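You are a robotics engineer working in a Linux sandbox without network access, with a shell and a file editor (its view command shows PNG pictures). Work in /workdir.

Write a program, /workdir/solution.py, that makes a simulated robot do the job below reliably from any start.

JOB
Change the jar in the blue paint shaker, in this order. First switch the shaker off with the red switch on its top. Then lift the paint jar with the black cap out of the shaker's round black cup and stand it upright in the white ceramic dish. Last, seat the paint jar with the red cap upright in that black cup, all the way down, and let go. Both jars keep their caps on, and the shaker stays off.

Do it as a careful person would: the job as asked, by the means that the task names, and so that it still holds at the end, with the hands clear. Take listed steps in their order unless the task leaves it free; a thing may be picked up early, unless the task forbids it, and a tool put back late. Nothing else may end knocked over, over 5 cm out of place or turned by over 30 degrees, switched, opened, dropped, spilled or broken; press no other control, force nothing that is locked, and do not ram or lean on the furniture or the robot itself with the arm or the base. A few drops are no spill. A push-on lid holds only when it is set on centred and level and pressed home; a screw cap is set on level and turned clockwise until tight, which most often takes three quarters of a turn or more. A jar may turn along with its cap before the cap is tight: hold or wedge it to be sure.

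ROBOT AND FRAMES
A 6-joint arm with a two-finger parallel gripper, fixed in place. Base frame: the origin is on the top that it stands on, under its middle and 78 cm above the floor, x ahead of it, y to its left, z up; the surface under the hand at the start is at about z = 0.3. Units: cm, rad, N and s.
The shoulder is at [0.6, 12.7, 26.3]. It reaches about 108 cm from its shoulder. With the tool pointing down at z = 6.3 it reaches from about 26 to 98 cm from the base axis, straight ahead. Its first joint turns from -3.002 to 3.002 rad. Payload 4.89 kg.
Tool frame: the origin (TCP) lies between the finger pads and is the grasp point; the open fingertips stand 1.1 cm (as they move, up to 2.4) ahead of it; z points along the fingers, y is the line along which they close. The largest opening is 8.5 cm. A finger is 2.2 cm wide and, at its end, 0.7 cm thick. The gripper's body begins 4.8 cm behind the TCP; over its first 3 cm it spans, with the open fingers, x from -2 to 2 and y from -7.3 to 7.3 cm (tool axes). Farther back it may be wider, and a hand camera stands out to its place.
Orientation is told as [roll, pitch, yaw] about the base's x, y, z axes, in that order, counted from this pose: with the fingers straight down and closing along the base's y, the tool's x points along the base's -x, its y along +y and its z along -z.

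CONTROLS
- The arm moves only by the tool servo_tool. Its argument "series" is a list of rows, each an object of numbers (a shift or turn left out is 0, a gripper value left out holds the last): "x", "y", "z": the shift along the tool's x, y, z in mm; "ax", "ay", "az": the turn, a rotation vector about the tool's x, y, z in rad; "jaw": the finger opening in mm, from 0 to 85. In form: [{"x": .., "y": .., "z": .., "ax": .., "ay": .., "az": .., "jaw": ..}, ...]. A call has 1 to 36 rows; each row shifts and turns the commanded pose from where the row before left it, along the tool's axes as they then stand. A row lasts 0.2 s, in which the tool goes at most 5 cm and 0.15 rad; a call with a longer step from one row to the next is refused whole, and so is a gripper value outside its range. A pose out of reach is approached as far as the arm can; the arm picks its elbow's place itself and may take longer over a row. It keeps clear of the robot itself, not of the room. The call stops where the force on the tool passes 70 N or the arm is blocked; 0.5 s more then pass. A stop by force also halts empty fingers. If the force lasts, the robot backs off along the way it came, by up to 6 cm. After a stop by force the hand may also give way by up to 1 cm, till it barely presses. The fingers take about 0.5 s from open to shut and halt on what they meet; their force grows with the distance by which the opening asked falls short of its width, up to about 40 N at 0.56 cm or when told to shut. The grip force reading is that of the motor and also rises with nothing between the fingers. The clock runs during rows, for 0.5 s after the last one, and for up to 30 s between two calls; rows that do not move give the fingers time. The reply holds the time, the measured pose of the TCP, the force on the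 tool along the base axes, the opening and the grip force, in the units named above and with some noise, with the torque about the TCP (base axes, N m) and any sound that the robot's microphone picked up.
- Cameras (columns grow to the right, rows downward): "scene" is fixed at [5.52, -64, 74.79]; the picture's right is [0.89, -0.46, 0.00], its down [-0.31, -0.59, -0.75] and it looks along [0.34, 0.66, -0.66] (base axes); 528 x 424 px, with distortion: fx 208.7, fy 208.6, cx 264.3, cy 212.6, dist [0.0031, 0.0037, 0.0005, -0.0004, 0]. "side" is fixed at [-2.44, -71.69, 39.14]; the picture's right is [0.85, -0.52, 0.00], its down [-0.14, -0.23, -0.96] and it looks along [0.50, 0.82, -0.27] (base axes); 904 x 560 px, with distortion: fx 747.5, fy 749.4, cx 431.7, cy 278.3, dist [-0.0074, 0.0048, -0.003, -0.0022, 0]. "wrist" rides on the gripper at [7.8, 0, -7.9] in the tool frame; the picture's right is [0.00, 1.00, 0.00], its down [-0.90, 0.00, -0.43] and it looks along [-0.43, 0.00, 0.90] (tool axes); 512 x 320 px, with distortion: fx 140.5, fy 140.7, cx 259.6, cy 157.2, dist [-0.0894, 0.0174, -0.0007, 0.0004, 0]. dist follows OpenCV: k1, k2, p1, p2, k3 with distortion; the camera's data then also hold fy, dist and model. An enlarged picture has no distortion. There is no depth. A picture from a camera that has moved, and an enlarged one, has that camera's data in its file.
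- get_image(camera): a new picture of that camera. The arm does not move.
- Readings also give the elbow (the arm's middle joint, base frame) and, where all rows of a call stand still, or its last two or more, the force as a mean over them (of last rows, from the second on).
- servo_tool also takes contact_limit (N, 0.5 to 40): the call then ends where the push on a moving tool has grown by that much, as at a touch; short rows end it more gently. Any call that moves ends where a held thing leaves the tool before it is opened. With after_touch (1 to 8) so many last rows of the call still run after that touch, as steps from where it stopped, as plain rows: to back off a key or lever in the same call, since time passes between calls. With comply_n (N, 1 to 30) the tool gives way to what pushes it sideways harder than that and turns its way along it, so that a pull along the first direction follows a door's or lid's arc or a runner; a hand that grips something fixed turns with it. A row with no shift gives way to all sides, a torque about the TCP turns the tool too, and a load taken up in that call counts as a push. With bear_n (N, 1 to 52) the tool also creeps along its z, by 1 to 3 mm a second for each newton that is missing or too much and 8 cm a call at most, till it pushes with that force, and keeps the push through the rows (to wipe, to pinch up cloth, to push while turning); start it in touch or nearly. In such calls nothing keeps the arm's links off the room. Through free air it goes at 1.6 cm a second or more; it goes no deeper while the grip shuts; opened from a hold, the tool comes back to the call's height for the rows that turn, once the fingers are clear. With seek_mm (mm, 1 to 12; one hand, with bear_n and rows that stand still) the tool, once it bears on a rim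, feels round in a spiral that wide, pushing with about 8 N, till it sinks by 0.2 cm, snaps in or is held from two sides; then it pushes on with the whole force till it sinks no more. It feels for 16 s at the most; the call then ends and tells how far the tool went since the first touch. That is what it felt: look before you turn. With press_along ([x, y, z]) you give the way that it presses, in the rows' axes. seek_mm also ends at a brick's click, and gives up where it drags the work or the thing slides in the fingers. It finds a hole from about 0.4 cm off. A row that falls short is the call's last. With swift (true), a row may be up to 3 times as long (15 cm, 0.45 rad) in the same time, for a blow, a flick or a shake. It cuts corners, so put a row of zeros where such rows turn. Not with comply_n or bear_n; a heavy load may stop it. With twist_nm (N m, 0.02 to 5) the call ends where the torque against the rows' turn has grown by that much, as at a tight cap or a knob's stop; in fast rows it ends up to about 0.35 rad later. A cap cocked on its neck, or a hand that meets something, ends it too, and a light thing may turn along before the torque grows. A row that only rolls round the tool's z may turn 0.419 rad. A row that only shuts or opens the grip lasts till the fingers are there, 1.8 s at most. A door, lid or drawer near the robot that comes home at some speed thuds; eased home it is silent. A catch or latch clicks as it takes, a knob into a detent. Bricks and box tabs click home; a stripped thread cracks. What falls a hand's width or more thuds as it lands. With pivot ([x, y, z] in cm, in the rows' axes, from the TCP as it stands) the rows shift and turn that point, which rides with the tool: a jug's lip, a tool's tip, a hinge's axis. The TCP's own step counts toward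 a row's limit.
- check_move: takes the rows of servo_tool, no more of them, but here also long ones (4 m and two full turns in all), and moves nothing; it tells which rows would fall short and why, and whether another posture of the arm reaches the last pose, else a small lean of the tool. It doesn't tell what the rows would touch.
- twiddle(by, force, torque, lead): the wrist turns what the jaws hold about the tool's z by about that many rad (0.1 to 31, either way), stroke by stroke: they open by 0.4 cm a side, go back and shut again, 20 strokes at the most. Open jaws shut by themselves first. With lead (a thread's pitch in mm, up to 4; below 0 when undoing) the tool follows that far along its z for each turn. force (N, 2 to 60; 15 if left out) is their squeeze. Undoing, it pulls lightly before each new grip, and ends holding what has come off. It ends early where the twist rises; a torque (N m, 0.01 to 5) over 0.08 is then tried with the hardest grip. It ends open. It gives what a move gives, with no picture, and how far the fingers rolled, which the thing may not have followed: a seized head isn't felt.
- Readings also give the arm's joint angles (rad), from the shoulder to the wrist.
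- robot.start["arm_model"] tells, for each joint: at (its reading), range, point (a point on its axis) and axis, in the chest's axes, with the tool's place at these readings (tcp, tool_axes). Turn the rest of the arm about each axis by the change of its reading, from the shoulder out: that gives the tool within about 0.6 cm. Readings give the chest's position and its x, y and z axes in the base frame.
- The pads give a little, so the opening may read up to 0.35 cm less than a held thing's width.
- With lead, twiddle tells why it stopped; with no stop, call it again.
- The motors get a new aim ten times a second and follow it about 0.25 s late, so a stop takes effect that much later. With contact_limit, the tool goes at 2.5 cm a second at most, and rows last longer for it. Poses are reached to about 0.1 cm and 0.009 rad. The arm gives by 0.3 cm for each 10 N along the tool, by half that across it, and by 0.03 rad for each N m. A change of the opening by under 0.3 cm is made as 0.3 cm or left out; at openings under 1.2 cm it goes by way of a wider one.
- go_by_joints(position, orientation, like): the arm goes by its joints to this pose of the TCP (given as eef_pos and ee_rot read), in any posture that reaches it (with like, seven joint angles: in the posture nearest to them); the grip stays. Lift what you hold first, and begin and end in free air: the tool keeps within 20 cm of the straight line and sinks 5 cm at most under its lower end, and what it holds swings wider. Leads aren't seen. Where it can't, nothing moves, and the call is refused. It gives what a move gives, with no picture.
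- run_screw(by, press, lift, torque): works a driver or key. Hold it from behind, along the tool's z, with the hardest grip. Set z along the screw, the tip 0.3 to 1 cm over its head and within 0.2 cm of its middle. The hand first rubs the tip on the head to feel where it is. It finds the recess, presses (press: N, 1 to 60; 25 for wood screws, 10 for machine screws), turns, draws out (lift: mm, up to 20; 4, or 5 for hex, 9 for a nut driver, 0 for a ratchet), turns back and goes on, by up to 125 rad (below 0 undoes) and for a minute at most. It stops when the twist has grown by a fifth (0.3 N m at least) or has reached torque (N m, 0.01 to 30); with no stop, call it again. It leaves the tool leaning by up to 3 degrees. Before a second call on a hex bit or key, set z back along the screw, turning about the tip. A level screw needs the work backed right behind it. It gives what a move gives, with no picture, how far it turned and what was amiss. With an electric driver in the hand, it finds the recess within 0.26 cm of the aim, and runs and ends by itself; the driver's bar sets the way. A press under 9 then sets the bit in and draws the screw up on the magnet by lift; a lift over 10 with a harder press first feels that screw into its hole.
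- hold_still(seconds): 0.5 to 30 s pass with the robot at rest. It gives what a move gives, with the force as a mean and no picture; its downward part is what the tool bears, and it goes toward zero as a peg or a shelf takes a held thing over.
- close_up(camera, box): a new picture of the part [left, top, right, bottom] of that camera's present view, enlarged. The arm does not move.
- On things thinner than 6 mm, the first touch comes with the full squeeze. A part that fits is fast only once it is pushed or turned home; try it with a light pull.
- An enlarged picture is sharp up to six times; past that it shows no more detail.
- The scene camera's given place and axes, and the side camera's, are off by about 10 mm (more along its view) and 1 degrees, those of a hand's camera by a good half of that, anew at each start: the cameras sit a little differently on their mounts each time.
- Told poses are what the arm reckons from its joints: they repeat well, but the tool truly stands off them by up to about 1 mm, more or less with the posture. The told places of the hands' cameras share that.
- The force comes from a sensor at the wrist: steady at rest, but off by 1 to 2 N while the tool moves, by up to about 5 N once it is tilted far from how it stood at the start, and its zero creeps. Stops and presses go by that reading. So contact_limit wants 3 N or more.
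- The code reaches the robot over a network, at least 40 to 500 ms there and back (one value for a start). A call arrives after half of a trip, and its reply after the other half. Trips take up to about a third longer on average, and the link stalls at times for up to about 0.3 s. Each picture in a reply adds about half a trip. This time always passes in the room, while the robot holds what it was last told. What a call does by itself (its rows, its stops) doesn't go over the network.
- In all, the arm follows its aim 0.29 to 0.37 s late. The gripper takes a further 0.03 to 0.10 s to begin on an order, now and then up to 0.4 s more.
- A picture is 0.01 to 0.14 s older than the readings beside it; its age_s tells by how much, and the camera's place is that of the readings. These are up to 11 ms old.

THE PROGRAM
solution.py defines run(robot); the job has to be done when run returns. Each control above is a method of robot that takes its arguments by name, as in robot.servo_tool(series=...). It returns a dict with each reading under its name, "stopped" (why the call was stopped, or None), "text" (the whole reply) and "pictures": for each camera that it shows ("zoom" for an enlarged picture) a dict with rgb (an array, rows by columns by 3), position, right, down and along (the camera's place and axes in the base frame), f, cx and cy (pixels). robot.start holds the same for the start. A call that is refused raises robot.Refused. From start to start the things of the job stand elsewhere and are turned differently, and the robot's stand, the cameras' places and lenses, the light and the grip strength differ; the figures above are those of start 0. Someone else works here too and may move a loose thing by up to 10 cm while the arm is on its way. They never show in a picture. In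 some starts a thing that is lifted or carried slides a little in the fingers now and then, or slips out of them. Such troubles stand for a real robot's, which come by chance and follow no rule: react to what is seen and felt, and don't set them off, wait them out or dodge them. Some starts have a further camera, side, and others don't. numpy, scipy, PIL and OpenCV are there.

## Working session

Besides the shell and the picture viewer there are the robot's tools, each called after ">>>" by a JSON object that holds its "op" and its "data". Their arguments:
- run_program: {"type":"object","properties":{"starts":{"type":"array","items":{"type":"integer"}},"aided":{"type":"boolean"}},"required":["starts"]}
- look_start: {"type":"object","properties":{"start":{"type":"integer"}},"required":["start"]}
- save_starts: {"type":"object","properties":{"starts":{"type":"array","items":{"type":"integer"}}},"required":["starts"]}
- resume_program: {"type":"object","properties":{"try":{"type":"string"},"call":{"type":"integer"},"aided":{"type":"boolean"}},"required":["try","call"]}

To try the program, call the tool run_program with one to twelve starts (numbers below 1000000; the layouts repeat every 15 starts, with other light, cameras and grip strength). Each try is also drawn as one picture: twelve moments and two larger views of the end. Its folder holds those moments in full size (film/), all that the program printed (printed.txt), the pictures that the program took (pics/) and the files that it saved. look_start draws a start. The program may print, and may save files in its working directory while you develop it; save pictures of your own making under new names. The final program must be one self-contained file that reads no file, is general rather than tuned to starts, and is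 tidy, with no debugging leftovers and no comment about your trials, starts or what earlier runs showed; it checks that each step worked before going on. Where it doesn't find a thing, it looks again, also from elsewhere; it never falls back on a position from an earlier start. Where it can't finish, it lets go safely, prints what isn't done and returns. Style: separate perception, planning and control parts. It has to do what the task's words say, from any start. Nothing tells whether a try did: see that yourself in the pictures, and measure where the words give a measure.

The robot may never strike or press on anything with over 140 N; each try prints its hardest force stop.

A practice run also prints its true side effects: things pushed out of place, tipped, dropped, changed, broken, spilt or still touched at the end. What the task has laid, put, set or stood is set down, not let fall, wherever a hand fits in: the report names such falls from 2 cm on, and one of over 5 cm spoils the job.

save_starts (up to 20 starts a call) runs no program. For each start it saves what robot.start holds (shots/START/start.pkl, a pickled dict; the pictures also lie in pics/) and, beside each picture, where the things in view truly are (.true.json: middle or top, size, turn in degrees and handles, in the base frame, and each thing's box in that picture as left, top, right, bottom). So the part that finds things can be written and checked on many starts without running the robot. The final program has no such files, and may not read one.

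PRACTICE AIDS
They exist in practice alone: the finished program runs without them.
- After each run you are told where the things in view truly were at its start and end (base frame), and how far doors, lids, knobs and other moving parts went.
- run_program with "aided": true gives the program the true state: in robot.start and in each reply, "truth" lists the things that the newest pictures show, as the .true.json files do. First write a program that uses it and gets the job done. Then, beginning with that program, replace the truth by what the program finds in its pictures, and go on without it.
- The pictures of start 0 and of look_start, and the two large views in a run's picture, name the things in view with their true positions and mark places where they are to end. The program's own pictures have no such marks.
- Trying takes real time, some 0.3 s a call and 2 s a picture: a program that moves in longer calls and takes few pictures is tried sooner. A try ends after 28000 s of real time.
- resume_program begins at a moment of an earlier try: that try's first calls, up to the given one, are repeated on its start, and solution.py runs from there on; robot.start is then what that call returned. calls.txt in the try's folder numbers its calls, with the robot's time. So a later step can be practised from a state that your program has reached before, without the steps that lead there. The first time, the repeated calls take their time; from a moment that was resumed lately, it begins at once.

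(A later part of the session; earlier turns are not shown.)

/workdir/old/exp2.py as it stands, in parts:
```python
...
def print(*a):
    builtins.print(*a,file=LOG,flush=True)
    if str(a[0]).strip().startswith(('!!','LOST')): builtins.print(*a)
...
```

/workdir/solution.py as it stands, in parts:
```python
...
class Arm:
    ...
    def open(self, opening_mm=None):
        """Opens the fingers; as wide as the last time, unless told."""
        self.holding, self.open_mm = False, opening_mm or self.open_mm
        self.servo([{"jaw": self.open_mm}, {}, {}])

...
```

View /workdir/runs/033_start130/film.png

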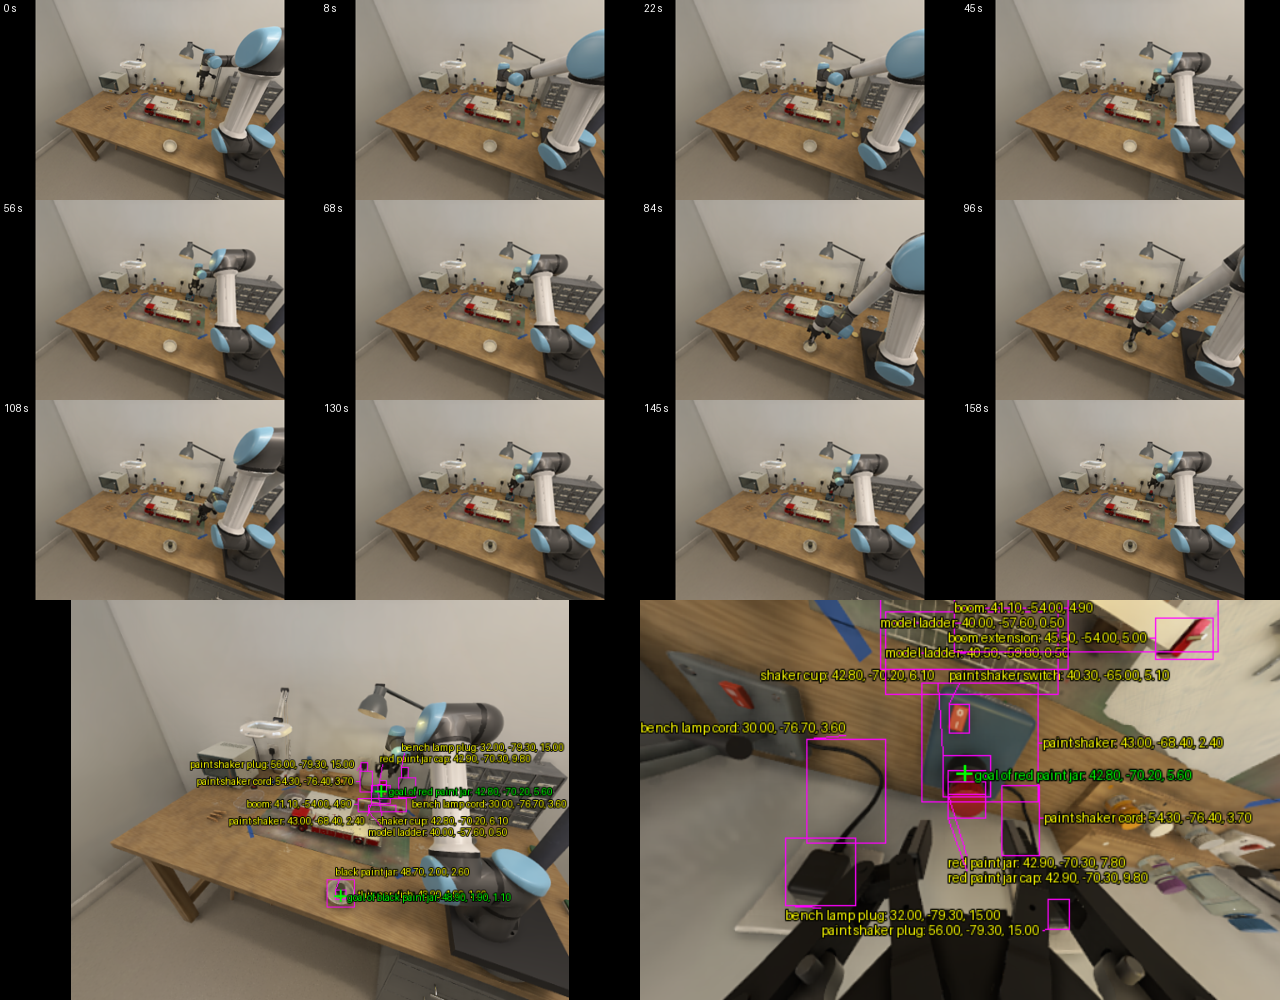

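>>> {"op": "run_program", "data": {"starts": [132,133,134,135,136,137,138,139,140,141,142,143]}}

```text
start 132: the program ran to its end; ended at 154 s after 112 calls; force stops 0; side effects: none; picture: runs/034_start132/film.png
truly, at the start (base frame, cm): paint shaker switch middle [74.0, 17.9, 5.1], turned to 14.0 degrees (shut -14.0, open 14.0); black paint jar middle [75.6, 23.6, 7.8], turned 101.0 degrees; thinner dish middle [21.2, -29.6, 1.2], turned 75.0 degrees; red paint jar middle [53.7, -15.6, 2.5], turned -45.0 degrees; shaker well top [75.6, 23.6, 5.6], turned 103.0 degrees; red paint jar cap middle [53.7, -15.6, 4.5], turned -45.0 degrees; wax tin middle [59.0, -30.1, 0.8], turned -45.0 degrees; rear left wheel middle [41.2, -4.7, 2.5], turned to -0.0 degrees (shut 0.0, open 360.0); mixing cup middle [73.5, -28.3, 2.1], turned -45.0 degrees; cement brush middle [71.1, -43.6, 0.3], turned -47.0 degrees; wide paint brush middle [73.7, -41.1, 0.4], turned -41.0 degrees; fine paint brush middle [75.9, -38.8, 0.3], turned -44.0 degrees
truly, at the end (base frame, cm): paint shaker switch middle [74.0, 17.9, 5.1], turned to -14.0 degrees (shut -14.0, open 14.0); black paint jar middle [21.1, -29.7, 2.6], turned 48.0 degrees; thinner dish middle [21.2, -29.6, 1.2], turned 75.0 degrees; red paint jar middle [75.8, 23.3, 7.8], turned 113.0 degrees; shaker well top [76.0, 23.4, 5.6], turned 8.0 degrees; red paint jar cap middle [75.8, 23.3, 9.8], turned 113.0 degrees; shaker cup middle [76.0, 23.4, 6.1], turned to 86093.2 degrees (shut 0.0, open 360.0); paint shaker middle [74.5, 22.2, 2.4], turned -45.0 degrees; bench lamp plug middle [90.0, 22.1, 15.0], turned -45.0 degrees; paint shaker plug middle [73.1, 39.1, 15.0], turned -45.0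 degrees; paint shaker cord middle [72.2, 35.9, 3.7]; bench lamp cord middle [89.6, 18.9, 3.6]; model ladder middle [70.2, 14.4, 0.5], turned -44.0 degrees; boom middle [65.7, 10.7, 4.9], turned to 0.0 degrees (shut 0.0, open 45.0); model ladder middle [69.0, 12.4, 0.5], turned -43.0 degrees; boom extension middle [62.6, 13.8, 5.0], slid to 0.0 (shut 0.0, open 15.0)
truly, parts that move: paint shaker switch turns from -14 (shut) to 14 (open) degrees: 14 at the start, -14 to 14 on the way, -14 at the end; rear left wheel turns from 0 (shut) to 360 (open) degrees: -0 at the start, -0 to -0 on the way, -0 at the end; shaker cup turns from 0 (shut) to 360 (open) degrees: 68621.4 at the start, 68621.4 to 86093.5 on the way, 86093.2 at the end; boom turns from 0 (shut) to 45 (open) degrees: 0 at the start, 0 to 0 on the way, 0 at the end; boom extension slides from 0 (shut) to 150 (open) mm: 0 at the start, 0 to 0 on the way, 0 at the end; front left wheel turns from 0 (shut) to 360 (open) degrees: -0 at the start, -0 to -0 on the way, -0 at the end
Done.

start 133: the program ran to its end; ended at 172 s after 97 calls; force stops 0; side effects: none; picture: runs/034_start133/film.png
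truly, at the start (base frame, cm): paint shaker switch middle [74.0, 17.9, 5.1], turned to 14.0 degrees (shut -14.0, open 14.0); black paint jar middle [75.4, 23.4, 7.8], turned 158.0 degrees; thinner dish middle [48.5, -42.4, 1.2], turned 125.0 degrees; red paint jar middle [53.7, -15.6, 2.5], turned -45.0 degrees; shaker well top [75.4, 23.4, 5.6], turned 160.0 degrees; chrome bumper middle [42.8, 28.1, 1.7], turned 48.0 degrees; headlight bezel middle [46.2, 21.1, 0.6], turned -30.0 degrees; headlight bezel middle [48.6, 20.4, 0.6], turned -70.0 degrees; paper towel middle [42.2, 28.9, 0.4], its own corners [[25.8, 31.9, 0.4], [43.8, 11.7, 0.4], [58.9, 25.6, 0.4], [39.8, 46.5, 0.3]], 100% lying open; paper towel middle [41.5, 26.8, 0.3], its own corners [[24.7, 28.4, 0.3], [44.3, 10.3, 0.7], [58.7, 24.8, 0.3], [38.6, 43.5, 0.3]], 100% lying open; yellow paint jar cap middle [57.8, 40.9, 5.6], turned -32.0 degrees; wooden block middle [58.7, 17.7, 2.3], turned -45.0 degrees; ladder bracket middle [40.5, 17.8, 0.5], turned -53.0 degrees; ladder bracket middle [42.3, 16.2, 0.5], turned 108.0 degrees; ladder bracket middle [37.8, 20.3, 0.5], turned 174.0 degrees; boom extension middle [62.6, 13.8, 5.0], slid to 0.0 (shut 0.0, open 15.0)
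truly, at the end (base frame, cm): paint shaker switch middle [74.0, 17.9, 5.1], turned to -14.0 degrees (shut -14.0, open 14.0); black paint jar middle [48.3, -42.3, 2.6], turned 160.0 degrees; thinner dish middle [48.5, -42.4, 1.2], turned 125.0 degrees; red paint jar middle [75.9, 23.2, 7.8], turned 112.0 degrees; shaker well top [75.9, 23.2, 5.6], turned -23.0 degrees; red paint jar cap middle [75.9, 23.2, 9.8], turned 112.0 degrees; shaker cup middle [75.9, 23.2, 6.1], turned to 150501.8 degrees (shut 0.0, open 360.0); paint shaker middle [74.5, 22.2, 2.4], turned -45.0 degrees; bench lamp plug middle [90.0, 22.1, 15.0], turned -45.0 degrees; paint shaker plug middle [73.1, 39.1, 15.0], turned -45.0 degrees; paint shaker cord middle [72.2, 35.9, 3.7]; model ladder middle [70.2, 14.4, 0.5], turned -44.0 degrees; bench lamp cord middle [89.6, 18.9, 3.6]; boom middle [65.7, 10.7, 4.9], turned to 0.0 degrees (shut 0.0, open 45.0); boom extension middle [62.6, 13.8, 5.0], slid to 0.0 (shut 0.0, open 15.0); model ladder middle [69.0, 12.4, 0.5], turned -43.0 degrees
truly, parts that move: paint shaker switch turns from -14 (shut) to 14 (open) degrees: 14 at the start, -14 to 14 on the way, -14 at the end; boom extension slides from 0 (shut) to 150 (open) mm: 0 at the start, 0 to 0 on the way, 0 at the end; rear right wheel turns from 0 (shut) to 360 (open) degrees: -0 at the start, -0 to -0 on the way, -0 at the end; front right wheel turns from 0 (shut) to 360 (open) degrees: -0 at the start, -0 to -0 on the way, -0 at the end; rear left wheel turns from 0 (shut) to 360 (open) degrees: -0 at the start, -0 to -0 on the way, -0 at the end; boom turns from 0 (shut) to 45 (open) degrees: 0 at the start, 0 to 0 on the way, 0 at the end; shaker cup turns from 0 (shut) to 360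 (open) degrees: 132215 at the start, 132215 to 150502 on the way, 150502 at the end; top drawer unit drawer slides from 0 (shut) to 455 (open) mm: 0 at the start, 0 to 0 on the way, 0 at the end
Done.

start 134: the program ran to its end; ended at 209 s after 109 calls; force stops 0; side effects: none; picture: runs/034_start134/film.png
truly, at the start (base frame, cm): paint shaker switch middle [40.3, -65.0, 5.1], turned to 14.0 degrees (shut -14.0, open 14.0); black paint jar middle [43.0, -70.3, 7.8], turned -89.0 degrees; thinner dish middle [39.5, 5.1, 1.2], turned -3.0 degrees; red paint jar middle [31.0, -27.0, 2.5], turned 180.0 degrees; shaker well top [43.0, -70.3, 5.6], turned -87.0 degrees; styrene strip middle [4.9, -70.6, 23.2], turned 179.0 degrees; top left parts cabinet drawer middle [3.1, -71.7, 24.8], slid to 0.0 (shut 0.0, open 12.5); styrene strip middle [1.3, -70.6, 23.2], turned -178.0 degrees; styrene strip middle [4.9, -70.6, 15.9], turned 179.0 degrees; second left parts cabinet drawer middle [3.1, -71.7, 17.5], slid to 0.0 (shut 0.0, open 12.5); stirring stick middle [19.2, -57.5, 6.8], turned -176.0 degrees; stirring stick middle [18.0, -57.7, 6.6], turned 180.0 degrees; stirring stick middle [16.8, -57.5, 6.8], turned 176.0 degrees; styrene strip middle [1.3, -70.6, 15.9], turned -178.0 degrees; styrene rod middle [-4.8, -70.7, 23.5], turned 179.0 degrees; bench lamp plug middle [32.0, -79.3, 15.0], turned 180.0 degrees
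truly, at the end (base frame, cm): paint shaker switch middle [40.3, -65.0, 5.1], turned to -14.0 degrees (shut -14.0, open 14.0); black paint jar middle [39.5, 4.8, 2.6], turned 154.0 degrees; thinner dish middle [39.5, 5.1, 1.2], turned -3.0 degrees; red paint jar middle [43.3, -70.1, 7.8], turned 94.0 degrees; shaker well top [43.3, -70.1, 5.6], turned -16.0 degrees; red paint jar cap middle [43.3, -70.1, 9.8], turned 94.0 degrees; shaker cup middle [43.3, -70.1, 6.1], turned to 170803.7 degrees (shut 0.0, open 360.0); paint shaker middle [43.0, -68.4, 2.4], turned -180.0 degrees; bench lamp plug middle [32.0, -79.3, 15.0], turned 180.0 degrees; paint shaker plug middle [56.0, -79.3, 15.0], turned 180.0 degrees; paint shaker cord middle [54.3, -76.4, 3.7]; model ladder middle [40.5, -59.8, 0.5], turned -179.0 degrees; boom middle [41.1, -54.0, 4.9], turned to 0.0 degrees (shut 0.0, open 45.0); boom extension middle [45.5, -54.0, 5.0], slid to 0.0 (shut 0.0, open 15.0); bench lamp cord middle [30.0, -76.7, 3.6]; model ladder middle [40.0, -57.6, 0.5], turned -178.0 degrees
truly, parts that move: paint shaker switch turns from -14 (shut) to 14 (open) degrees: 14 at the start, -14 to 14 on the way, -14 at the end; top left parts cabinet drawer slides from 0 (shut) to 125 (open) mm: 0 at the start, 0 to 0 on the way, 0 at the end; second left parts cabinet drawer slides from 0 (shut) to 125 (open) mm: 0 at the start, 0 to 0 on the way, 0 at the end; rear left wheel turns from 0 (shut) to 360 (open) degrees: -0 at the start, -0 to -0 on the way, -0 at the end; boom extension slides from 0 (shut) to 150 (open) mm: 0 at the start, 0 to 0 on the way, 0 at the end; front left wheel turns from 0 (shut) to 360 (open) degrees: -0 at the start, -0 to -0 on the way, -0 at the end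; boom turns from 0 (shut) to 45 (open) degrees: 0 at the start, 0 to 0 on the way, 0 at the end; shaker cup turns from 0 (shut) to 360 (open) degrees: 148325 at the start, 148325 to 170804 on the way, 170804 at the end
Trying to seat the red jar in the cup: the hand met something.
Done.

start 135: the program ran to its end; ended at 168 s after 100 calls; force stops 0; side effects: none; picture: runs/034_start135/film.png
truly, at the start (base frame, cm): paint shaker switch middle [74.0, 17.9, 5.1], turned to 14.0 degrees (shut -14.0, open 14.0); black paint jar middle [75.6, 23.7, 7.8], turned 86.0 degrees; thinner dish middle [36.6, -21.7, 1.3], turned -142.0 degrees; red paint jar middle [53.7, -15.6, 2.5], turned -45.0 degrees; shaker well top [75.7, 23.6, 5.6], turned 88.0 degrees; magnifier head middle [13.0, 29.7, 47.4], turned to -0.0 degrees (shut -15.0, open 60.0); boom rest middle [27.2, 13.6, 7.5], turned -44.0 degrees; chrome bumper middle [42.8, 28.1, 1.7], turned 48.0 degrees; paper towel middle [41.5, 26.8, 0.3], its own corners [[24.7, 28.4, 0.3], [44.3, 10.3, 0.7], [58.7, 24.8, 0.3], [38.6, 43.5, 0.3]], 100% lying open; paper towel middle [42.2, 28.9, 0.4], its own corners [[25.8, 31.9, 0.4], [43.8, 11.7, 0.4], [58.9, 25.6, 0.4], [39.8, 46.5, 0.3]], 100% lying open; truck cab middle [21.8, 18.7, 6.1], turned -44.0 degrees; yellow paint jar cap middle [57.8, 40.9, 5.6], turned -32.0 degrees; white paint jar cap middle [53.1, 45.6, 5.6], turned -39.0 degrees; model fire truck middle [34.6, 6.4, 4.4], turned -44.0 degrees; front right wheel middle [26.4, 20.2, 2.5], turned to -0.0 degrees (shut 0.0, open 360.0); paint shaker plug middle [73.1, 39.1, 15.0], turned -45.0 degrees
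truly, at the end (base frame, cm): paint shaker switch middle [74.0, 17.9, 5.1], turned to -14.0 degrees (shut -14.0, open 14.0); black paint jar middle [36.4, -21.7, 2.6], turned -66.0 degrees; thinner dish middle [36.6, -21.7, 1.3], turned -142.0 degrees; red paint jar middle [75.9, 23.6, 7.8], turned 112.0 degrees; shaker well top [75.9, 23.5, 5.6], turned 45.0 degrees; red paint jar cap middle [75.9, 23.6, 9.8], turned 112.0 degrees; shaker cup middle [75.9, 23.5, 6.1], turned to 108810.2 degrees (shut 0.0, open 360.0); paint shaker middle [74.5, 22.2, 2.4], turned -45.0 degrees; bench lamp plug middle [90.0, 22.1, 15.0], turned -45.0 degrees; paint shaker plug middle [73.1, 39.1, 15.0], turned -45.0 degrees; paint shaker cord middle [72.2, 35.9, 3.7]; model ladder middle [70.2, 14.4, 0.5], turned -44.0 degrees; bench lamp cord middle [89.6, 18.9, 3.6]; boom middle [65.7, 10.7, 4.9], turned to 0.0 degrees (shut 0.0, open 45.0); boom extension middle [62.6, 13.8, 5.0], slid to 0.0 (shut 0.0, open 15.0); model ladder middle [69.0, 12.4, 0.5], turned -43.0 degrees
truly, parts that move: paint shaker switch turns from -14 (shut) to 14 (open) degrees: 14 at the start, -14 to 14 on the way, -14 at the end; magnifier head turns from -15 (shut) to 60 (open) degrees: -0 at the start, -0 to -0 on the way, -0 at the end; front right wheel turns from 0 (shut) to 360 (open) degrees: -0 at the start, -0 to -0 on the way, -0 at the end; rear left wheel turns from 0 (shut) to 360 (open) degrees: -0 at the start, -0 to -0 on the way, -0 at the end; shaker cup turns from 0 (shut) to 360 (open) degrees: 88817.4 at the start, 88817.4 to 108810 on the way, 108810 at the end; boom turns from 0 (shut) to 45 (open) degrees: 0 at the start, 0 to 0 on the way, 0 at the end; boom extension slides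 from 0 (shut) to 150 (open) mm: 0 at the start, 0 to 0 on the way, 0 at the end; front left wheel turns from 0 (shut) to 360 (open) degrees: -0 at the start, -0 to -0 on the way, -0 at the end
Done.

start 136: the program ran to its end; ended at 227 s after 127 calls; force stops 0; side effects: none; picture: runs/034_start136/film.png
truly, at the start (base frame, cm): paint shaker switch middle [74.0, 17.9, 5.1], turned to 14.0 degrees (shut -14.0, open 14.0); black paint jar middle [75.3, 23.5, 7.8], turned 158.0 degrees; thinner dish middle [29.6, -26.4, 1.2], turned 102.0 degrees; red paint jar middle [53.7, -15.5, 2.5], turned -45.0 degrees; shaker well top [75.4, 23.5, 5.6], turned 160.0 degrees; rear left wheel middle [41.2, -4.7, 2.5], turned to -0.0 degrees (shut 0.0, open 360.0); red paint jar cap middle [53.7, -15.5, 4.5], turned -45.0 degrees; model fire truck middle [34.6, 6.4, 4.4], turned -44.0 degrees; boom rest middle [27.2, 13.6, 7.5], turned -44.0 degrees; pin drill middle [59.7, 4.8, 0.7], turned -45.0 degrees; boom extension middle [62.6, 13.8, 5.0], slid to 0.0 (shut 0.0, open 15.0); boom middle [65.7, 10.7, 4.9], turned to 0.0 degrees (shut 0.0, open 45.0)
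truly, at the end (base frame, cm): paint shaker switch middle [74.0, 17.9, 5.1], turned to -14.0 degrees (shut -14.0, open 14.0); black paint jar middle [29.4, -26.6, 2.6], turned 43.0 degrees; thinner dish middle [29.6, -26.4, 1.2], turned 102.0 degrees; red paint jar middle [75.3, 23.4, 7.8], turned 111.0 degrees; shaker well top [75.4, 23.5, 5.6], turned 153.0 degrees; red paint jar cap middle [75.3, 23.4, 9.8], turned 111.0 degrees; shaker cup middle [75.4, 23.5, 6.1], turned to 135918.2 degrees (shut 0.0, open 360.0); paint shaker middle [74.5, 22.2, 2.4], turned -45.0 degrees; bench lamp plug middle [90.0, 22.2, 15.0], turned -45.0 degrees; paint shaker plug middle [73.0, 39.1, 15.0], turned -45.0 degrees; paint shaker cord middle [72.2, 35.9, 3.7]; model ladder middle [70.2, 14.4, 0.5], turned -44.0 degrees; bench lamp cord middle [89.6, 18.9, 3.6]; boom middle [65.7, 10.7, 4.9], turned to 0.0 degrees (shut 0.0, open 45.0); boom extension middle [62.6, 13.8, 5.0], slid to 0.0 (shut 0.0, open 15.0); model ladder middle [69.0, 12.5, 0.5], turned -43.0 degrees
truly, parts that move: paint shaker switch turns from -14 (shut) to 14 (open) degrees: 14 at the start, -14 to 14 on the way, -14 at the end; rear left wheel turns from 0 (shut) to 360 (open) degrees: -0 at the start, -0 to -0 on the way, -0 at the end; boom extension slides from 0 (shut) to 150 (open) mm: 0 at the start, 0 to 0 on the way, 0 at the end; boom turns from 0 (shut) to 45 (open) degrees: 0 at the start, 0 to 0 on the way, 0 at the end; shaker cup turns from 0 (shut) to 360 (open) degrees: 116663 at the start, 116663 to 135918 on the way, 135918 at the end; front left wheel turns from 0 (shut) to 360 (open) degrees: -0 at the start, -0 to -0 on the way, -0 at the end
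Trying to seat the red jar in the cup: the jar slipped out of the fingers.
Done.

start 137: the program ran to its end; ended at 166 s after 99 calls; force stops 0; side effects: none; picture: runs/034_start137/film.png
truly, at the start (base frame, cm): paint shaker switch middle [40.3, -65.0, 5.1], turned to 14.0 degrees (shut -14.0, open 14.0); black paint jar middle [42.7, -70.1, 7.8], turned -159.0 degrees; thinner dish middle [54.0, 3.5, 1.2], turned -119.0 degrees; red paint jar middle [31.0, -27.0, 2.5], turned 180.0 degrees; shaker well top [42.7, -70.1, 5.6], turned -157.0 degrees; rear right wheel middle [47.7, -32.7, 2.5], turned to -0.0 degrees (shut 0.0, open 360.0); red paint jar cap middle [31.0, -27.0, 4.5], turned 180.0 degrees; putty stick middle [46.5, -37.6, 0.5], turned 180.0 degrees; cocktail stick middle [39.8, -37.1, 0.4], turned 180.0 degrees; boom extension middle [45.5, -54.0, 5.0], slid to 0.0 (shut 0.0, open 15.0); boom middle [41.1, -54.0, 4.9], turned to 0.0 degrees (shut 0.0, open 45.0); pin drill middle [41.2, -45.7, 0.7], turned 180.0 degrees; model fire axe middle [50.7, -45.7, 0.4], turned 180.0 degrees; model fire axe middle [51.5, -45.2, 0.4], turned 180.0 degrees; model fire axe middle [53.1, -43.7, 0.4], turned 180.0 degrees; model fire axe middle [53.8, -43.1, 0.4], turned 180.0 degrees
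truly, at the end (base frame, cm): paint shaker switch middle [40.3, -65.0, 5.1], turned to -14.0 degrees (shut -14.0, open 14.0); black paint jar middle [53.6, 3.5, 2.6], turned 132.0 degrees; thinner dish middle [54.0, 3.5, 1.2], turned -119.0 degrees; red paint jar middle [43.1, -69.7, 7.8], turned 94.0 degrees; shaker well top [43.2, -69.8, 5.6], turned 53.0 degrees; red paint jar cap middle [43.1, -69.7, 9.8], turned 94.0 degrees; shaker cup middle [43.2, -69.8, 6.1], turned to 99233.0 degrees (shut 0.0, open 360.0); paint shaker middle [43.0, -68.4, 2.4], turned -180.0 degrees; bench lamp plug middle [32.0, -79.3, 15.0], turned 180.0 degrees; paint shaker plug middle [56.0, -79.3, 15.0], turned 180.0 degrees; model ladder middle [40.5, -59.8, 0.5], turned -179.0 degrees; paint shaker cord middle [54.3, -76.4, 3.7]; boom middle [41.1, -54.0, 4.9], turned to 0.0 degrees (shut 0.0, open 45.0); boom extension middle [45.5, -54.0, 5.0], slid to 0.0 (shut 0.0, open 15.0); bench lamp cord middle [30.0, -76.7, 3.6]; model ladder middle [40.0, -57.6, 0.5], turned -178.0 degrees
truly, parts that move: paint shaker switch turns from -14 (shut) to 14 (open) degrees: 14 at the start, -14 to 14 on the way, -14 at the end; rear right wheel turns from 0 (shut) to 360 (open) degrees: -0 at the start, -0 to -0 on the way, -0 at the end; boom extension slides from 0 (shut) to 150 (open) mm: 0 at the start, 0 to 0 on the way, 0 at the end; boom turns from 0 (shut) to 45 (open) degrees: 0 at the start, 0 to 0 on the way, 0 at the end; rear left wheel turns from 0 (shut) to 360 (open) degrees: -0 at the start, -0 to -0 on the way, -0 at the end; shaker cup turns from 0 (shut) to 360 (open) degrees: 78989.4 at the start, 78989.4 to 99233.4 on the way, 99233 at the end; front right wheel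 turns from 0 (shut) to 360 (open) degrees: -0 at the start, -0 to -0 on the way, -0 at the end; front left wheel turns from 0 (shut) to 360 (open) degrees: -0 at the start, -0 to -0 on the way, -0 at the end
Done.

start 138: the program ran to its end; ended at 146 s after 99 calls; force stops 0; side effects: none; picture: runs/034_start138/film.png
truly, at the start (base frame, cm): paint shaker switch middle [74.0, 17.9, 5.1], turned to 14.0 degrees (shut -14.0, open 14.0); black paint jar middle [75.8, 23.6, 7.8], turned 49.0 degrees; thinner dish middle [47.3, -36.5, 1.2], turned 153.0 degrees; red paint jar middle [53.7, -15.5, 2.5], turned -45.0 degrees; shaker well top [75.8, 23.6, 5.6], turned 51.0 degrees; boom middle [65.7, 10.7, 4.9], turned to 0.0 degrees (shut 0.0, open 45.0); boom extension middle [62.6, 13.8, 5.0], slid to 0.0 (shut 0.0, open 15.0); boom turntable middle [73.2, 3.2, 3.0], turned -45.0 degrees; red paint jar cap middle [53.7, -15.5, 4.5], turned -45.0 degrees; stirring stick middle [83.7, -2.3, 6.8], turned -41.0 degrees; pin drill middle [59.7, 4.8, 0.7], turned -45.0 degrees; rinsing jar middle [75.0, -12.7, 4.3], turned -45.0 degrees; stirring stick middle [84.7, -3.0, 6.6], turned -45.0 degrees; cocktail stick middle [54.7, -2.2, 0.4], turned -45.0 degrees; wooden stand middle [73.2, 3.2, 1.4], turned -45.0 degrees; stirring stick middle [85.3, -4.0, 6.8], turned -49.0 degrees
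truly, at the end (base frame, cm): paint shaker switch middle [74.0, 17.9, 5.1], turned to -14.0 degrees (shut -14.0, open 14.0); black paint jar middle [47.3, -36.5, 2.6], turned -170.0 degrees; thinner dish middle [47.3, -36.5, 1.2], turned 153.0 degrees; red paint jar middle [76.0, 23.4, 7.8], turned 112.0 degrees; shaker well top [75.9, 23.5, 5.6], turned 16.0 degrees; red paint jar cap middle [76.0, 23.4, 9.8], turned 112.0 degrees; shaker cup middle [75.9, 23.5, 6.1], turned to 94740.7 degrees (shut 0.0, open 360.0); paint shaker middle [74.5, 22.2, 2.4], turned -45.0 degrees; bench lamp plug middle [90.0, 22.2, 15.0], turned -45.0 degrees; paint shaker plug middle [73.0, 39.1, 15.0], turned -45.0 degrees; paint shaker cord middle [72.2, 35.9, 3.7]; model ladder middle [70.2, 14.4, 0.5], turned -44.0 degrees; bench lamp cord middle [89.6, 18.9, 3.6]; boom middle [65.7, 10.7, 4.9], turned to 0.0 degrees (shut 0.0, open 45.0); boom extension middle [62.6, 13.8, 5.0], slid to 0.0 (shut 0.0, open 15.0); model ladder middle [69.0, 12.5, 0.5], turned -43.0 degrees
truly, parts that move: paint shaker switch turns from -14 (shut) to 14 (open) degrees: 14 at the start, -14 to 14 on the way, -14 at the end; boom turns from 0 (shut) to 45 (open) degrees: 0 at the start, 0 to 0 on the way, 0 at the end; boom extension slides from 0 (shut) to 150 (open) mm: 0 at the start, 0 to 0 on the way, 0 at the end; rear left wheel turns from 0 (shut) to 360 (open) degrees: -0 at the start, -0 to -0 on the way, -0 at the end; shaker cup turns from 0 (shut) to 360 (open) degrees: 76415.4 at the start, 76415.4 to 94740.7 on the way, 94740.7 at the end
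Done.

start 139: the program ran to its end; ended at 153 s after 96 calls; force stops 0; side effects: none; picture: runs/034_start139/film.png
truly, at the start (base frame, cm): paint shaker switch middle [74.0, 17.9, 5.1], turned to 14.0 degrees (shut -14.0, open 14.0); black paint jar middle [75.7, 23.0, 7.8], turned -95.0 degrees; thinner dish middle [43.0, -31.0, 1.2], turned 99.0 degrees; red paint jar middle [53.7, -15.5, 2.5], turned -45.0 degrees; shaker well top [75.6, 23.1, 5.6], turned -92.0 degrees; red paint jar cap middle [53.7, -15.5, 4.5], turned -45.0 degrees; rear right wheel middle [46.0, 0.3, 2.5], turned to -0.0 degrees (shut 0.0, open 360.0); cocktail stick middle [54.7, -2.2, 0.4], turned -45.0 degrees; putty stick middle [50.3, 2.9, 0.5], turned -45.0 degrees; rinsing jar middle [75.0, -12.7, 4.3], turned -45.0 degrees; pin drill middle [59.7, 4.8, 0.7], turned -45.0 degrees; boom middle [65.7, 10.7, 4.9], turned to 0.0 degrees (shut 0.0, open 45.0); boom extension middle [62.6, 13.8, 5.0], slid to 0.0 (shut 0.0, open 15.0); boom turntable middle [73.2, 3.2, 3.0], turned -45.0 degrees; wax tin middle [59.1, -30.0, 0.8], turned -45.0 degrees; wooden stand middle [73.2, 3.2, 1.4], turned -45.0 degrees
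truly, at the end (base frame, cm): paint shaker switch middle [74.0, 17.9, 5.1], turned to -14.0 degrees (shut -14.0, open 14.0); black paint jar middle [43.0, -30.8, 2.6], turned -168.0 degrees; thinner dish middle [43.0, -31.0, 1.2], turned 99.0 degrees; red paint jar middle [76.0, 23.4, 7.8], turned 112.0 degrees; shaker well top [75.9, 23.4, 5.6], turned 14.0 degrees; red paint jar cap middle [76.0, 23.4, 9.8], turned 112.0 degrees; shaker cup middle [75.9, 23.4, 6.1], turned to 96539.0 degrees (shut 0.0, open 360.0); paint shaker middle [74.5, 22.2, 2.4], turned -45.0 degrees; bench lamp plug middle [90.0, 22.2, 15.0], turned -45.0 degrees; paint shaker plug middle [73.0, 39.1, 15.0], turned -45.0 degrees; paint shaker cord middle [72.2, 35.9, 3.7]; model ladder middle [70.2, 14.4, 0.5], turned -44.0 degrees; bench lamp cord middle [89.6, 18.9, 3.6]; boom middle [65.7, 10.7, 4.9], turned to 0.0 degrees (shut 0.0, open 45.0); boom extension middle [62.6, 13.8, 5.0], slid to 0.0 (shut 0.0, open 15.0); model ladder middle [69.0, 12.5, 0.5], turned -43.0 degrees
truly, parts that move: paint shaker switch turns from -14 (shut) to 14 (open) degrees: 14 at the start, -14 to 14 on the way, -14 at the end; rear right wheel turns from 0 (shut) to 360 (open) degrees: -0 at the start, -0 to -0 on the way, -0 at the end; boom turns from 0 (shut) to 45 (open) degrees: 0 at the start, 0 to 0 on the way, 0 at the end; boom extension slides from 0 (shut) to 150 (open) mm: 0 at the start, 0 to 0 on the way, 0 at the end; rear left wheel turns from 0 (shut) to 360 (open) degrees: -0 at the start, -0 to -0 on the way, -0 at the end; shaker cup turns from 0 (shut) to 360 (open) degrees: 76883.4 at the start, 76883.4 to 96539 on the way, 96539 at the end
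Done.

start 140: the program ran to its end; ended at 157 s after 94 calls; force stops 0; side effects: none; picture: runs/034_start140/film.png
truly, at the start (base frame, cm): paint shaker switch middle [74.0, 17.9, 5.1], turned to 14.0 degrees (shut -14.0, open 14.0); black paint jar middle [75.9, 23.6, 7.8], turned 32.0 degrees; thinner dish middle [36.6, -44.0, 1.2], turned -97.0 degrees; red paint jar middle [53.7, -15.5, 2.5], turned -45.0 degrees; shaker well top [75.9, 23.5, 5.6], turned 35.0 degrees; boom rest middle [27.2, 13.6, 7.5], turned -44.0 degrees; model fire truck middle [34.6, 6.4, 4.4], turned -44.0 degrees; truck cab middle [21.8, 18.7, 6.1], turned -44.0 degrees; rear left wheel middle [41.2, -4.7, 2.5], turned to -0.0 degrees (shut 0.0, open 360.0); ladder bracket middle [42.3, 16.3, 0.5], turned 108.0 degrees; ladder bracket middle [40.5, 17.8, 0.5], turned -53.0 degrees; ladder bracket middle [37.8, 20.3, 0.5], turned 174.0 degrees; model fire axe middle [48.9, 12.0, 0.4], turned -45.0 degrees; model fire axe middle [49.9, 11.9, 0.4], turned -45.0 degrees; front left wheel middle [20.6, 14.1, 2.5], turned to -0.0 degrees (shut 0.0, open 360.0); headlight bezel middle [46.2, 21.1, 0.6], turned -30.0 degrees
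truly, at the end (base frame, cm): paint shaker switch middle [74.0, 17.9, 5.1], turned to -14.0 degrees (shut -14.0, open 14.0); black paint jar middle [36.7, -43.9, 2.6], turned 152.0 degrees; thinner dish middle [36.6, -44.0, 1.2], turned -97.0 degrees; red paint jar middle [75.9, 23.2, 7.8], turned 102.0 degrees; shaker well top [75.9, 23.2, 5.6], turned -27.0 degrees; red paint jar cap middle [75.9, 23.2, 9.8], turned 102.0 degrees; shaker cup middle [75.9, 23.2, 6.1], turned to 102258.3 degrees (shut 0.0, open 360.0); paint shaker middle [74.5, 22.2, 2.4], turned -45.0 degrees; bench lamp plug middle [90.0, 22.2, 15.0], turned -45.0 degrees; paint shaker plug middle [73.0, 39.1, 15.0], turned -45.0 degrees; paint shaker cord middle [72.2, 35.9, 3.7]; model ladder middle [70.2, 14.4, 0.5], turned -44.0 degrees; bench lamp cord middle [89.6, 18.9, 3.6]; boom middle [65.7, 10.7, 4.9], turned to 0.0 degrees (shut 0.0, open 45.0); boom extension middle [62.6, 13.8, 5.0], slid to 0.0 (shut 0.0, open 15.0); model ladder middle [69.0, 12.5, 0.5], turned -43.0 degrees
truly, parts that move: paint shaker switch turns from -14 (shut) to 14 (open) degrees: 14 at the start, -14 to 14 on the way, -14 at the end; rear left wheel turns from 0 (shut) to 360 (open) degrees: -0 at the start, -0 to -0 on the way, -0 at the end; front left wheel turns from 0 (shut) to 360 (open) degrees: -0 at the start, -0 to -0 on the way, -0 at the end; shaker cup turns from 0 (shut) to 360 (open) degrees: 82751.4 at the start, 82751.4 to 102258 on the way, 102258 at the end; boom turns from 0 (shut) to 45 (open) degrees: 0 at the start, 0 to 0 on the way, 0 at the end; boom extension slides from 0 (shut) to 150 (open) mm: 0 at the start, 0 to 0 on the way, 0 at the end; top drawer unit drawer slides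 from 0 (shut) to 455 (open) mm: 0 at the start, 0 to 0 on the way, 0 at the end
Done.

start 141: the program ran to its end; ended at 170 s after 101 calls; force stops 0; side effects: none; picture: runs/034_start141/film.png
truly, at the start (base frame, cm): paint shaker switch middle [74.0, 17.9, 5.1], turned to 14.0 degrees (shut -14.0, open 14.0); black paint jar middle [75.8, 23.6, 7.8], turned 50.0 degrees; thinner dish middle [23.0, -28.9, 1.2], turned 52.0 degrees; red paint jar middle [53.7, -15.6, 2.5], turned -45.0 degrees; shaker well top [75.8, 23.6, 5.6], turned 52.0 degrees; magnifier head middle [13.0, 29.7, 47.4], turned to -0.0 degrees (shut -15.0, open 60.0); boom rest middle [27.2, 13.6, 7.5], turned -44.0 degrees; model fire truck middle [34.6, 6.4, 4.4], turned -44.0 degrees; ladder bracket middle [42.3, 16.2, 0.5], turned 108.0 degrees; headlight bezel middle [46.2, 21.1, 0.6], turned -30.0 degrees; ladder bracket middle [40.5, 17.8, 0.5], turned -53.0 degrees; headlight bezel middle [48.6, 20.4, 0.6], turned -70.0 degrees; boom extension middle [62.6, 13.8, 5.0], slid to 0.0 (shut 0.0, open 15.0); ladder bracket middle [37.8, 20.3, 0.5], turned 174.0 degrees; chrome bumper middle [42.8, 28.1, 1.7], turned 48.0 degrees; truck cab middle [21.8, 18.7, 6.1], turned -44.0 degrees
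truly, at the end (base frame, cm): paint shaker switch middle [74.0, 17.9, 5.1], turned to -14.0 degrees (shut -14.0, open 14.0); black paint jar middle [23.3, -28.8, 2.6], turned -71.0 degrees; thinner dish middle [23.0, -28.9, 1.2], turned 52.0 degrees; red paint jar middle [75.5, 23.0, 7.8], turned 112.0 degrees; shaker well top [75.4, 23.1, 5.6], turned -136.0 degrees; red paint jar cap middle [75.5, 23.0, 9.8], turned 112.0 degrees; shaker cup middle [75.4, 23.1, 6.1], turned to 108988.7 degrees (shut 0.0, open 360.0); paint shaker middle [74.5, 22.2, 2.4], turned -45.0 degrees; bench lamp plug middle [90.0, 22.1, 15.0], turned -45.0 degrees; paint shaker plug middle [73.1, 39.1, 15.0], turned -45.0 degrees; model ladder middle [70.2, 14.4, 0.5], turned -44.0 degrees; paint shaker cord middle [72.2, 35.9, 3.7]; bench lamp cord middle [89.6, 18.9, 3.6]; boom middle [65.7, 10.7, 4.9], turned to 0.0 degrees (shut 0.0, open 45.0); boom extension middle [62.6, 13.8, 5.0], slid to 0.0 (shut 0.0, open 15.0); model ladder middle [69.0, 12.4, 0.5], turned -43.0 degrees
truly, parts that move: paint shaker switch turns from -14 (shut) to 14 (open) degrees: 14 at the start, -14 to 14 on the way, -14 at the end; magnifier head turns from -15 (shut) to 60 (open) degrees: -0 at the start, -0 to -0 on the way, -0 at the end; boom extension slides from 0 (shut) to 150 (open) mm: 0 at the start, 0 to 0 on the way, 0 at the end; rear left wheel turns from 0 (shut) to 360 (open) degrees: -0 at the start, -0 to -0 on the way, -0 at the end; shaker cup turns from 0 (shut) to 360 (open) degrees: 88385.4 at the start, 88385.4 to 108989 on the way, 108989 at the end; boom turns from 0 (shut) to 45 (open) degrees: 0 at the start, 0 to 0 on the way, 0 at the end; front left wheel turns from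 0 (shut) to 360 (open) degrees: -0 at the start, -0 to -0 on the way, -0 at the end
Done.

start 142: the program ran to its end; ended at 142 s after 107 calls; force stops 0; side effects: none; picture: runs/034_start142/film.png
truly, at the start (base frame, cm): paint shaker switch middle [70.5, 21.5, 5.1], turned to 14.0 degrees (shut -14.0, open 14.0); black paint jar middle [72.2, 27.2, 7.8], turned 67.0 degrees; thinner dish middle [20.2, -27.8, 1.2], turned 127.0 degrees; red paint jar middle [50.2, -12.0, 2.5], turned -45.0 degrees; shaker well top [72.2, 27.2, 5.6], turned 69.0 degrees; red paint jar cap middle [50.2, -12.0, 4.5], turned -45.0 degrees; wax tin middle [55.5, -26.5, 0.8], turned -45.0 degrees; mixing cup middle [70.0, -24.7, 2.1], turned -45.0 degrees; rinsing jar middle [71.4, -9.2, 4.3], turned -45.0 degrees; mixing cup middle [76.7, -27.9, 2.1], turned -45.0 degrees; fine paint brush middle [72.4, -35.3, 0.3], turned -44.0 degrees; wide paint brush middle [70.2, -37.6, 0.4], turned -41.0 degrees; cement brush middle [67.6, -40.0, 0.3], turned -47.0 degrees; rear left wheel middle [37.7, -1.2, 2.5], turned to -0.0 degrees (shut 0.0, open 360.0); stirring stick middle [80.1, 1.2, 6.8], turned -41.0 degrees; stirring stick middle [81.8, -0.4, 6.8], turned -49.0 degrees
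truly, at the end (base frame, cm): paint shaker switch middle [70.5, 21.4, 5.1], turned to -14.0 degrees (shut -14.0, open 14.0); black paint jar middle [20.4, -27.7, 2.6], turned -101.0 degrees; thinner dish middle [20.2, -27.8, 1.2], turned 127.0 degrees; red paint jar middle [71.9, 27.0, 7.8], turned 52.0 degrees; shaker well top [71.8, 27.0, 5.6], turned 152.0 degrees; red paint jar cap middle [71.9, 27.0, 9.8], turned 52.0 degrees; shaker cup middle [71.8, 27.0, 6.1], turned to 87677.2 degrees (shut 0.0, open 360.0); paint shaker middle [71.0, 25.8, 2.4], turned -45.0 degrees; bench lamp plug middle [86.5, 25.7, 15.0], turned -45.0 degrees; paint shaker plug middle [69.5, 42.7, 15.0], turned -45.0 degrees; paint shaker cord middle [68.6, 39.5, 3.7]; model ladder middle [66.7, 17.9, 0.5], turned -44.0 degrees; boom middle [62.2, 14.2, 4.9], turned to 0.0 degrees (shut 0.0, open 45.0); boom extension middle [59.1, 17.3, 5.0], slid to 0.0 (shut 0.0, open 15.0); bench lamp cord middle [86.1, 22.4, 3.6]; model ladder middle [65.5, 16.0, 0.5], turned -43.0 degrees
truly, parts that move: paint shaker switch turns from -14 (shut) to 14 (open) degrees: 14 at the start, -14 to 14 on the way, -14 at the end; rear left wheel turns from 0 (shut) to 360 (open) degrees: -0 at the start, -0 to -0 on the way, -0 at the end; shaker cup turns from 0 (shut) to 360 (open) degrees: 68387.4 at the start, 68387.4 to 87677.6 on the way, 87677.2 at the end; boom turns from 0 (shut) to 45 (open) degrees: 0 at the start, 0 to 0 on the way, 0 at the end; boom extension slides from 0 (shut) to 150 (open) mm: 0 at the start, 0 to 0 on the way, 0 at the end
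Trying to seat the red jar in the cup: the hand met something.
Done.

start 143: the program ran to its end; ended at 151 s after 109 calls; force stops 0; side effects: none; picture: runs/034_start143/film.png
truly, at the start (base frame, cm): paint shaker switch middle [74.0, 17.9, 5.1], turned to 14.0 degrees (shut -14.0, open 14.0); black paint jar middle [75.6, 23.6, 7.8], turned 104.0 degrees; thinner dish middle [30.1, -33.4, 1.2], turned 98.0 degrees; red paint jar middle [53.7, -15.6, 2.5], turned -45.0 degrees; shaker well top [75.6, 23.6, 5.6], turned 106.0 degrees; boom rest middle [27.2, 13.6, 7.5], turned -44.0 degrees; model fire truck middle [34.6, 6.4, 4.4], turned -44.0 degrees; chrome bumper middle [42.8, 28.1, 1.7], turned 48.0 degrees; paper towel middle [41.5, 26.8, 0.3], its own corners [[24.7, 28.4, 0.3], [44.3, 10.3, 0.7], [58.7, 24.8, 0.3], [38.6, 43.5, 0.3]], 100% lying open; wooden block middle [58.7, 17.7, 2.3], turned -45.0 degrees; boom extension middle [62.6, 13.8, 5.0], slid to 0.0 (shut 0.0, open 15.0); paper towel middle [42.2, 28.9, 0.4], its own corners [[25.8, 31.9, 0.4], [43.8, 11.7, 0.4], [58.9, 25.6, 0.4], [39.8, 46.5, 0.3]], 100% lying open; truck cab middle [21.8, 18.7, 6.1], turned -44.0 degrees; front right wheel middle [26.4, 20.2, 2.5], turned to -0.0 degrees (shut 0.0, open 360.0); boom middle [65.7, 10.7, 4.9], turned to 0.0 degrees (shut 0.0, open 45.0); pin drill middle [59.7, 4.8, 0.7], turned -45.0 degrees
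truly, at the end (base frame, cm): paint shaker switch middle [74.0, 17.9, 5.1], turned to -14.0 degrees (shut -14.0, open 14.0); black paint jar middle [30.0, -33.1, 2.6], turned -24.0 degrees; thinner dish middle [30.1, -33.4, 1.2], turned 98.0 degrees; red paint jar middle [75.5, 23.2, 7.8], turned 111.0 degrees; shaker well top [75.4, 23.3, 5.6], turned -172.0 degrees; red paint jar cap middle [75.5, 23.2, 9.8], turned 111.0 degrees; shaker cup middle [75.4, 23.3, 6.1], turned to 95993.1 degrees (shut 0.0, open 360.0); paint shaker middle [74.5, 22.2, 2.4], turned -45.0 degrees; bench lamp plug middle [90.0, 22.1, 15.0], turned -45.0 degrees; paint shaker plug middle [73.1, 39.1, 15.0], turned -45.0 degrees; paint shaker cord middle [72.2, 35.9, 3.7]; model ladder middle [70.2, 14.4, 0.5], turned -44.0 degrees; bench lamp cord middle [89.6, 18.9, 3.6]; boom middle [65.7, 10.7, 4.9], turned to 0.0 degrees (shut 0.0, open 45.0); boom extension middle [62.6, 13.8, 5.0], slid to 0.0 (shut 0.0, open 15.0); model ladder middle [69.0, 12.4, 0.5], turned -43.0 degrees
truly, parts that move: paint shaker switch turns from -14 (shut) to 14 (open) degrees: 14 at the start, -14 to 14 on the way, -14 at the end; boom extension slides from 0 (shut) to 150 (open) mm: 0 at the start, 0 to 0 on the way, 0 at the end; front right wheel turns from 0 (shut) to 360 (open) degrees: -0 at the start, -0 to -0 on the way, -0 at the end; boom turns from 0 (shut) to 45 (open) degrees: 0 at the start, 0 to 0 on the way, 0 at the end; rear left wheel turns from 0 (shut) to 360 (open) degrees: -0 at the start, -0 to -0 on the way, -0 at the end; shaker cup turns from 0 (shut) to 360 (open) degrees: 78521.4 at the start, 78521.4 to 95993.5 on the way, 95993.1 at the end
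Done.
```

```bash
cd /workdir && python - <<'E'
import glob
for d in sorted(glob.glob('runs/03[234]_start*')):
    rows=[l.split() for l in open(d+'/calls.txt')]
    s=''.join({'servo_tool':'s','close_up':'c','get_image':'G','hold_still':'h'}[r[3]] for r in rows)
    print(d[5:], s[s.rfind('G'):], open(d+'/printed.txt').read().replace('\n','|'))
E
cmp solution.py src_032/solution_032.py && echo unchanged
```

```text
032_start108 Gcccsccsccsssccchchchcs Done.|
032_start109 Gcccsccsssccchchchcs Done.|
032_start110 Gcccsccsccsccsssccchchchcs Done.|
032_start111 Gcccsccsccsssccchchchcs Done.|
032_start112 Gcccsccsssccchchchcs Done.|
032_start113 Gcccsccsssccchchchcs Done.|
032_start114 Gcccsccsccsssccchchchcs Done.|
032_start115 Gcccsccsccsccsccsssccchchchcs Done.|
032_start116 Gcccsccsssccchchchcs Done.|
032_start117 Gcccsccsccsssccchchchc Done.|
032_start118 Gcccsccsccsssccchchchcs Done.|
032_start119 Gcccsccsccsssccchchchcs Done.|
033_start120 Gcccsccsssccchchchcs Done.|
033_start121 Gcccsccsccsccsccssssccchchchcs Done.|
033_start122 Gcccsccsccsccsssccchchchcs Done.|
033_start123 Gcccsccsccsccsssccchchchcs Done.|
033_start124 Gcccsccsccsssccchchchcs Done.|
033_start125 Gcccsccsssccchchchcs Done.|
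033_start126 Gcccsccsccsssccchchchcs Done.|
033_start127 Gcccsccsssccchchchcs Done.|
033_start128 Gcccsccsssccchchchcs Done.|
033_start129 Gcccsccsssccchchchcs Done.|
033_start130 Gcccsccsccsccsccsssccchchchcs Done.|
033_start131 Gcccsccsssccchchchcs Done.|
034_start132 Gcccsccsccssccsccsccsssccchchchcs Done.|
034_start133 Gcccsccsssccchchchcs Done.|
034_start134 Gcccsccsssccchchchcs Trying to seat the red jar in the cup: the hand met something.|Done.|
034_start135 Gcccsccsccsccsssccchchchcs Done.|
034_start136 Gcccsccsccsssccchchchcs Trying to seat the red jar in the cup: the jar slipped out of the fingers.|Done.|
034_start137 Gcccsccsccsccsssccchchchcs Done.|
034_start138 Gcccsccsccsccsssccchchchcs Done.|
034_start139 Gcccsccsccsssccchchchcs Done.|
034_start140 Gcccsccsssccchchchcs Done.|
034_start141 Gcccsccsssccchchchcs Done.|
034_start142 Gcccsccsccsssccchchchcs Trying to seat the red jar in the cup: the hand met something.|Done.|
034_start143 Gcccsccsssccchchchcs Done.|
unchanged
```

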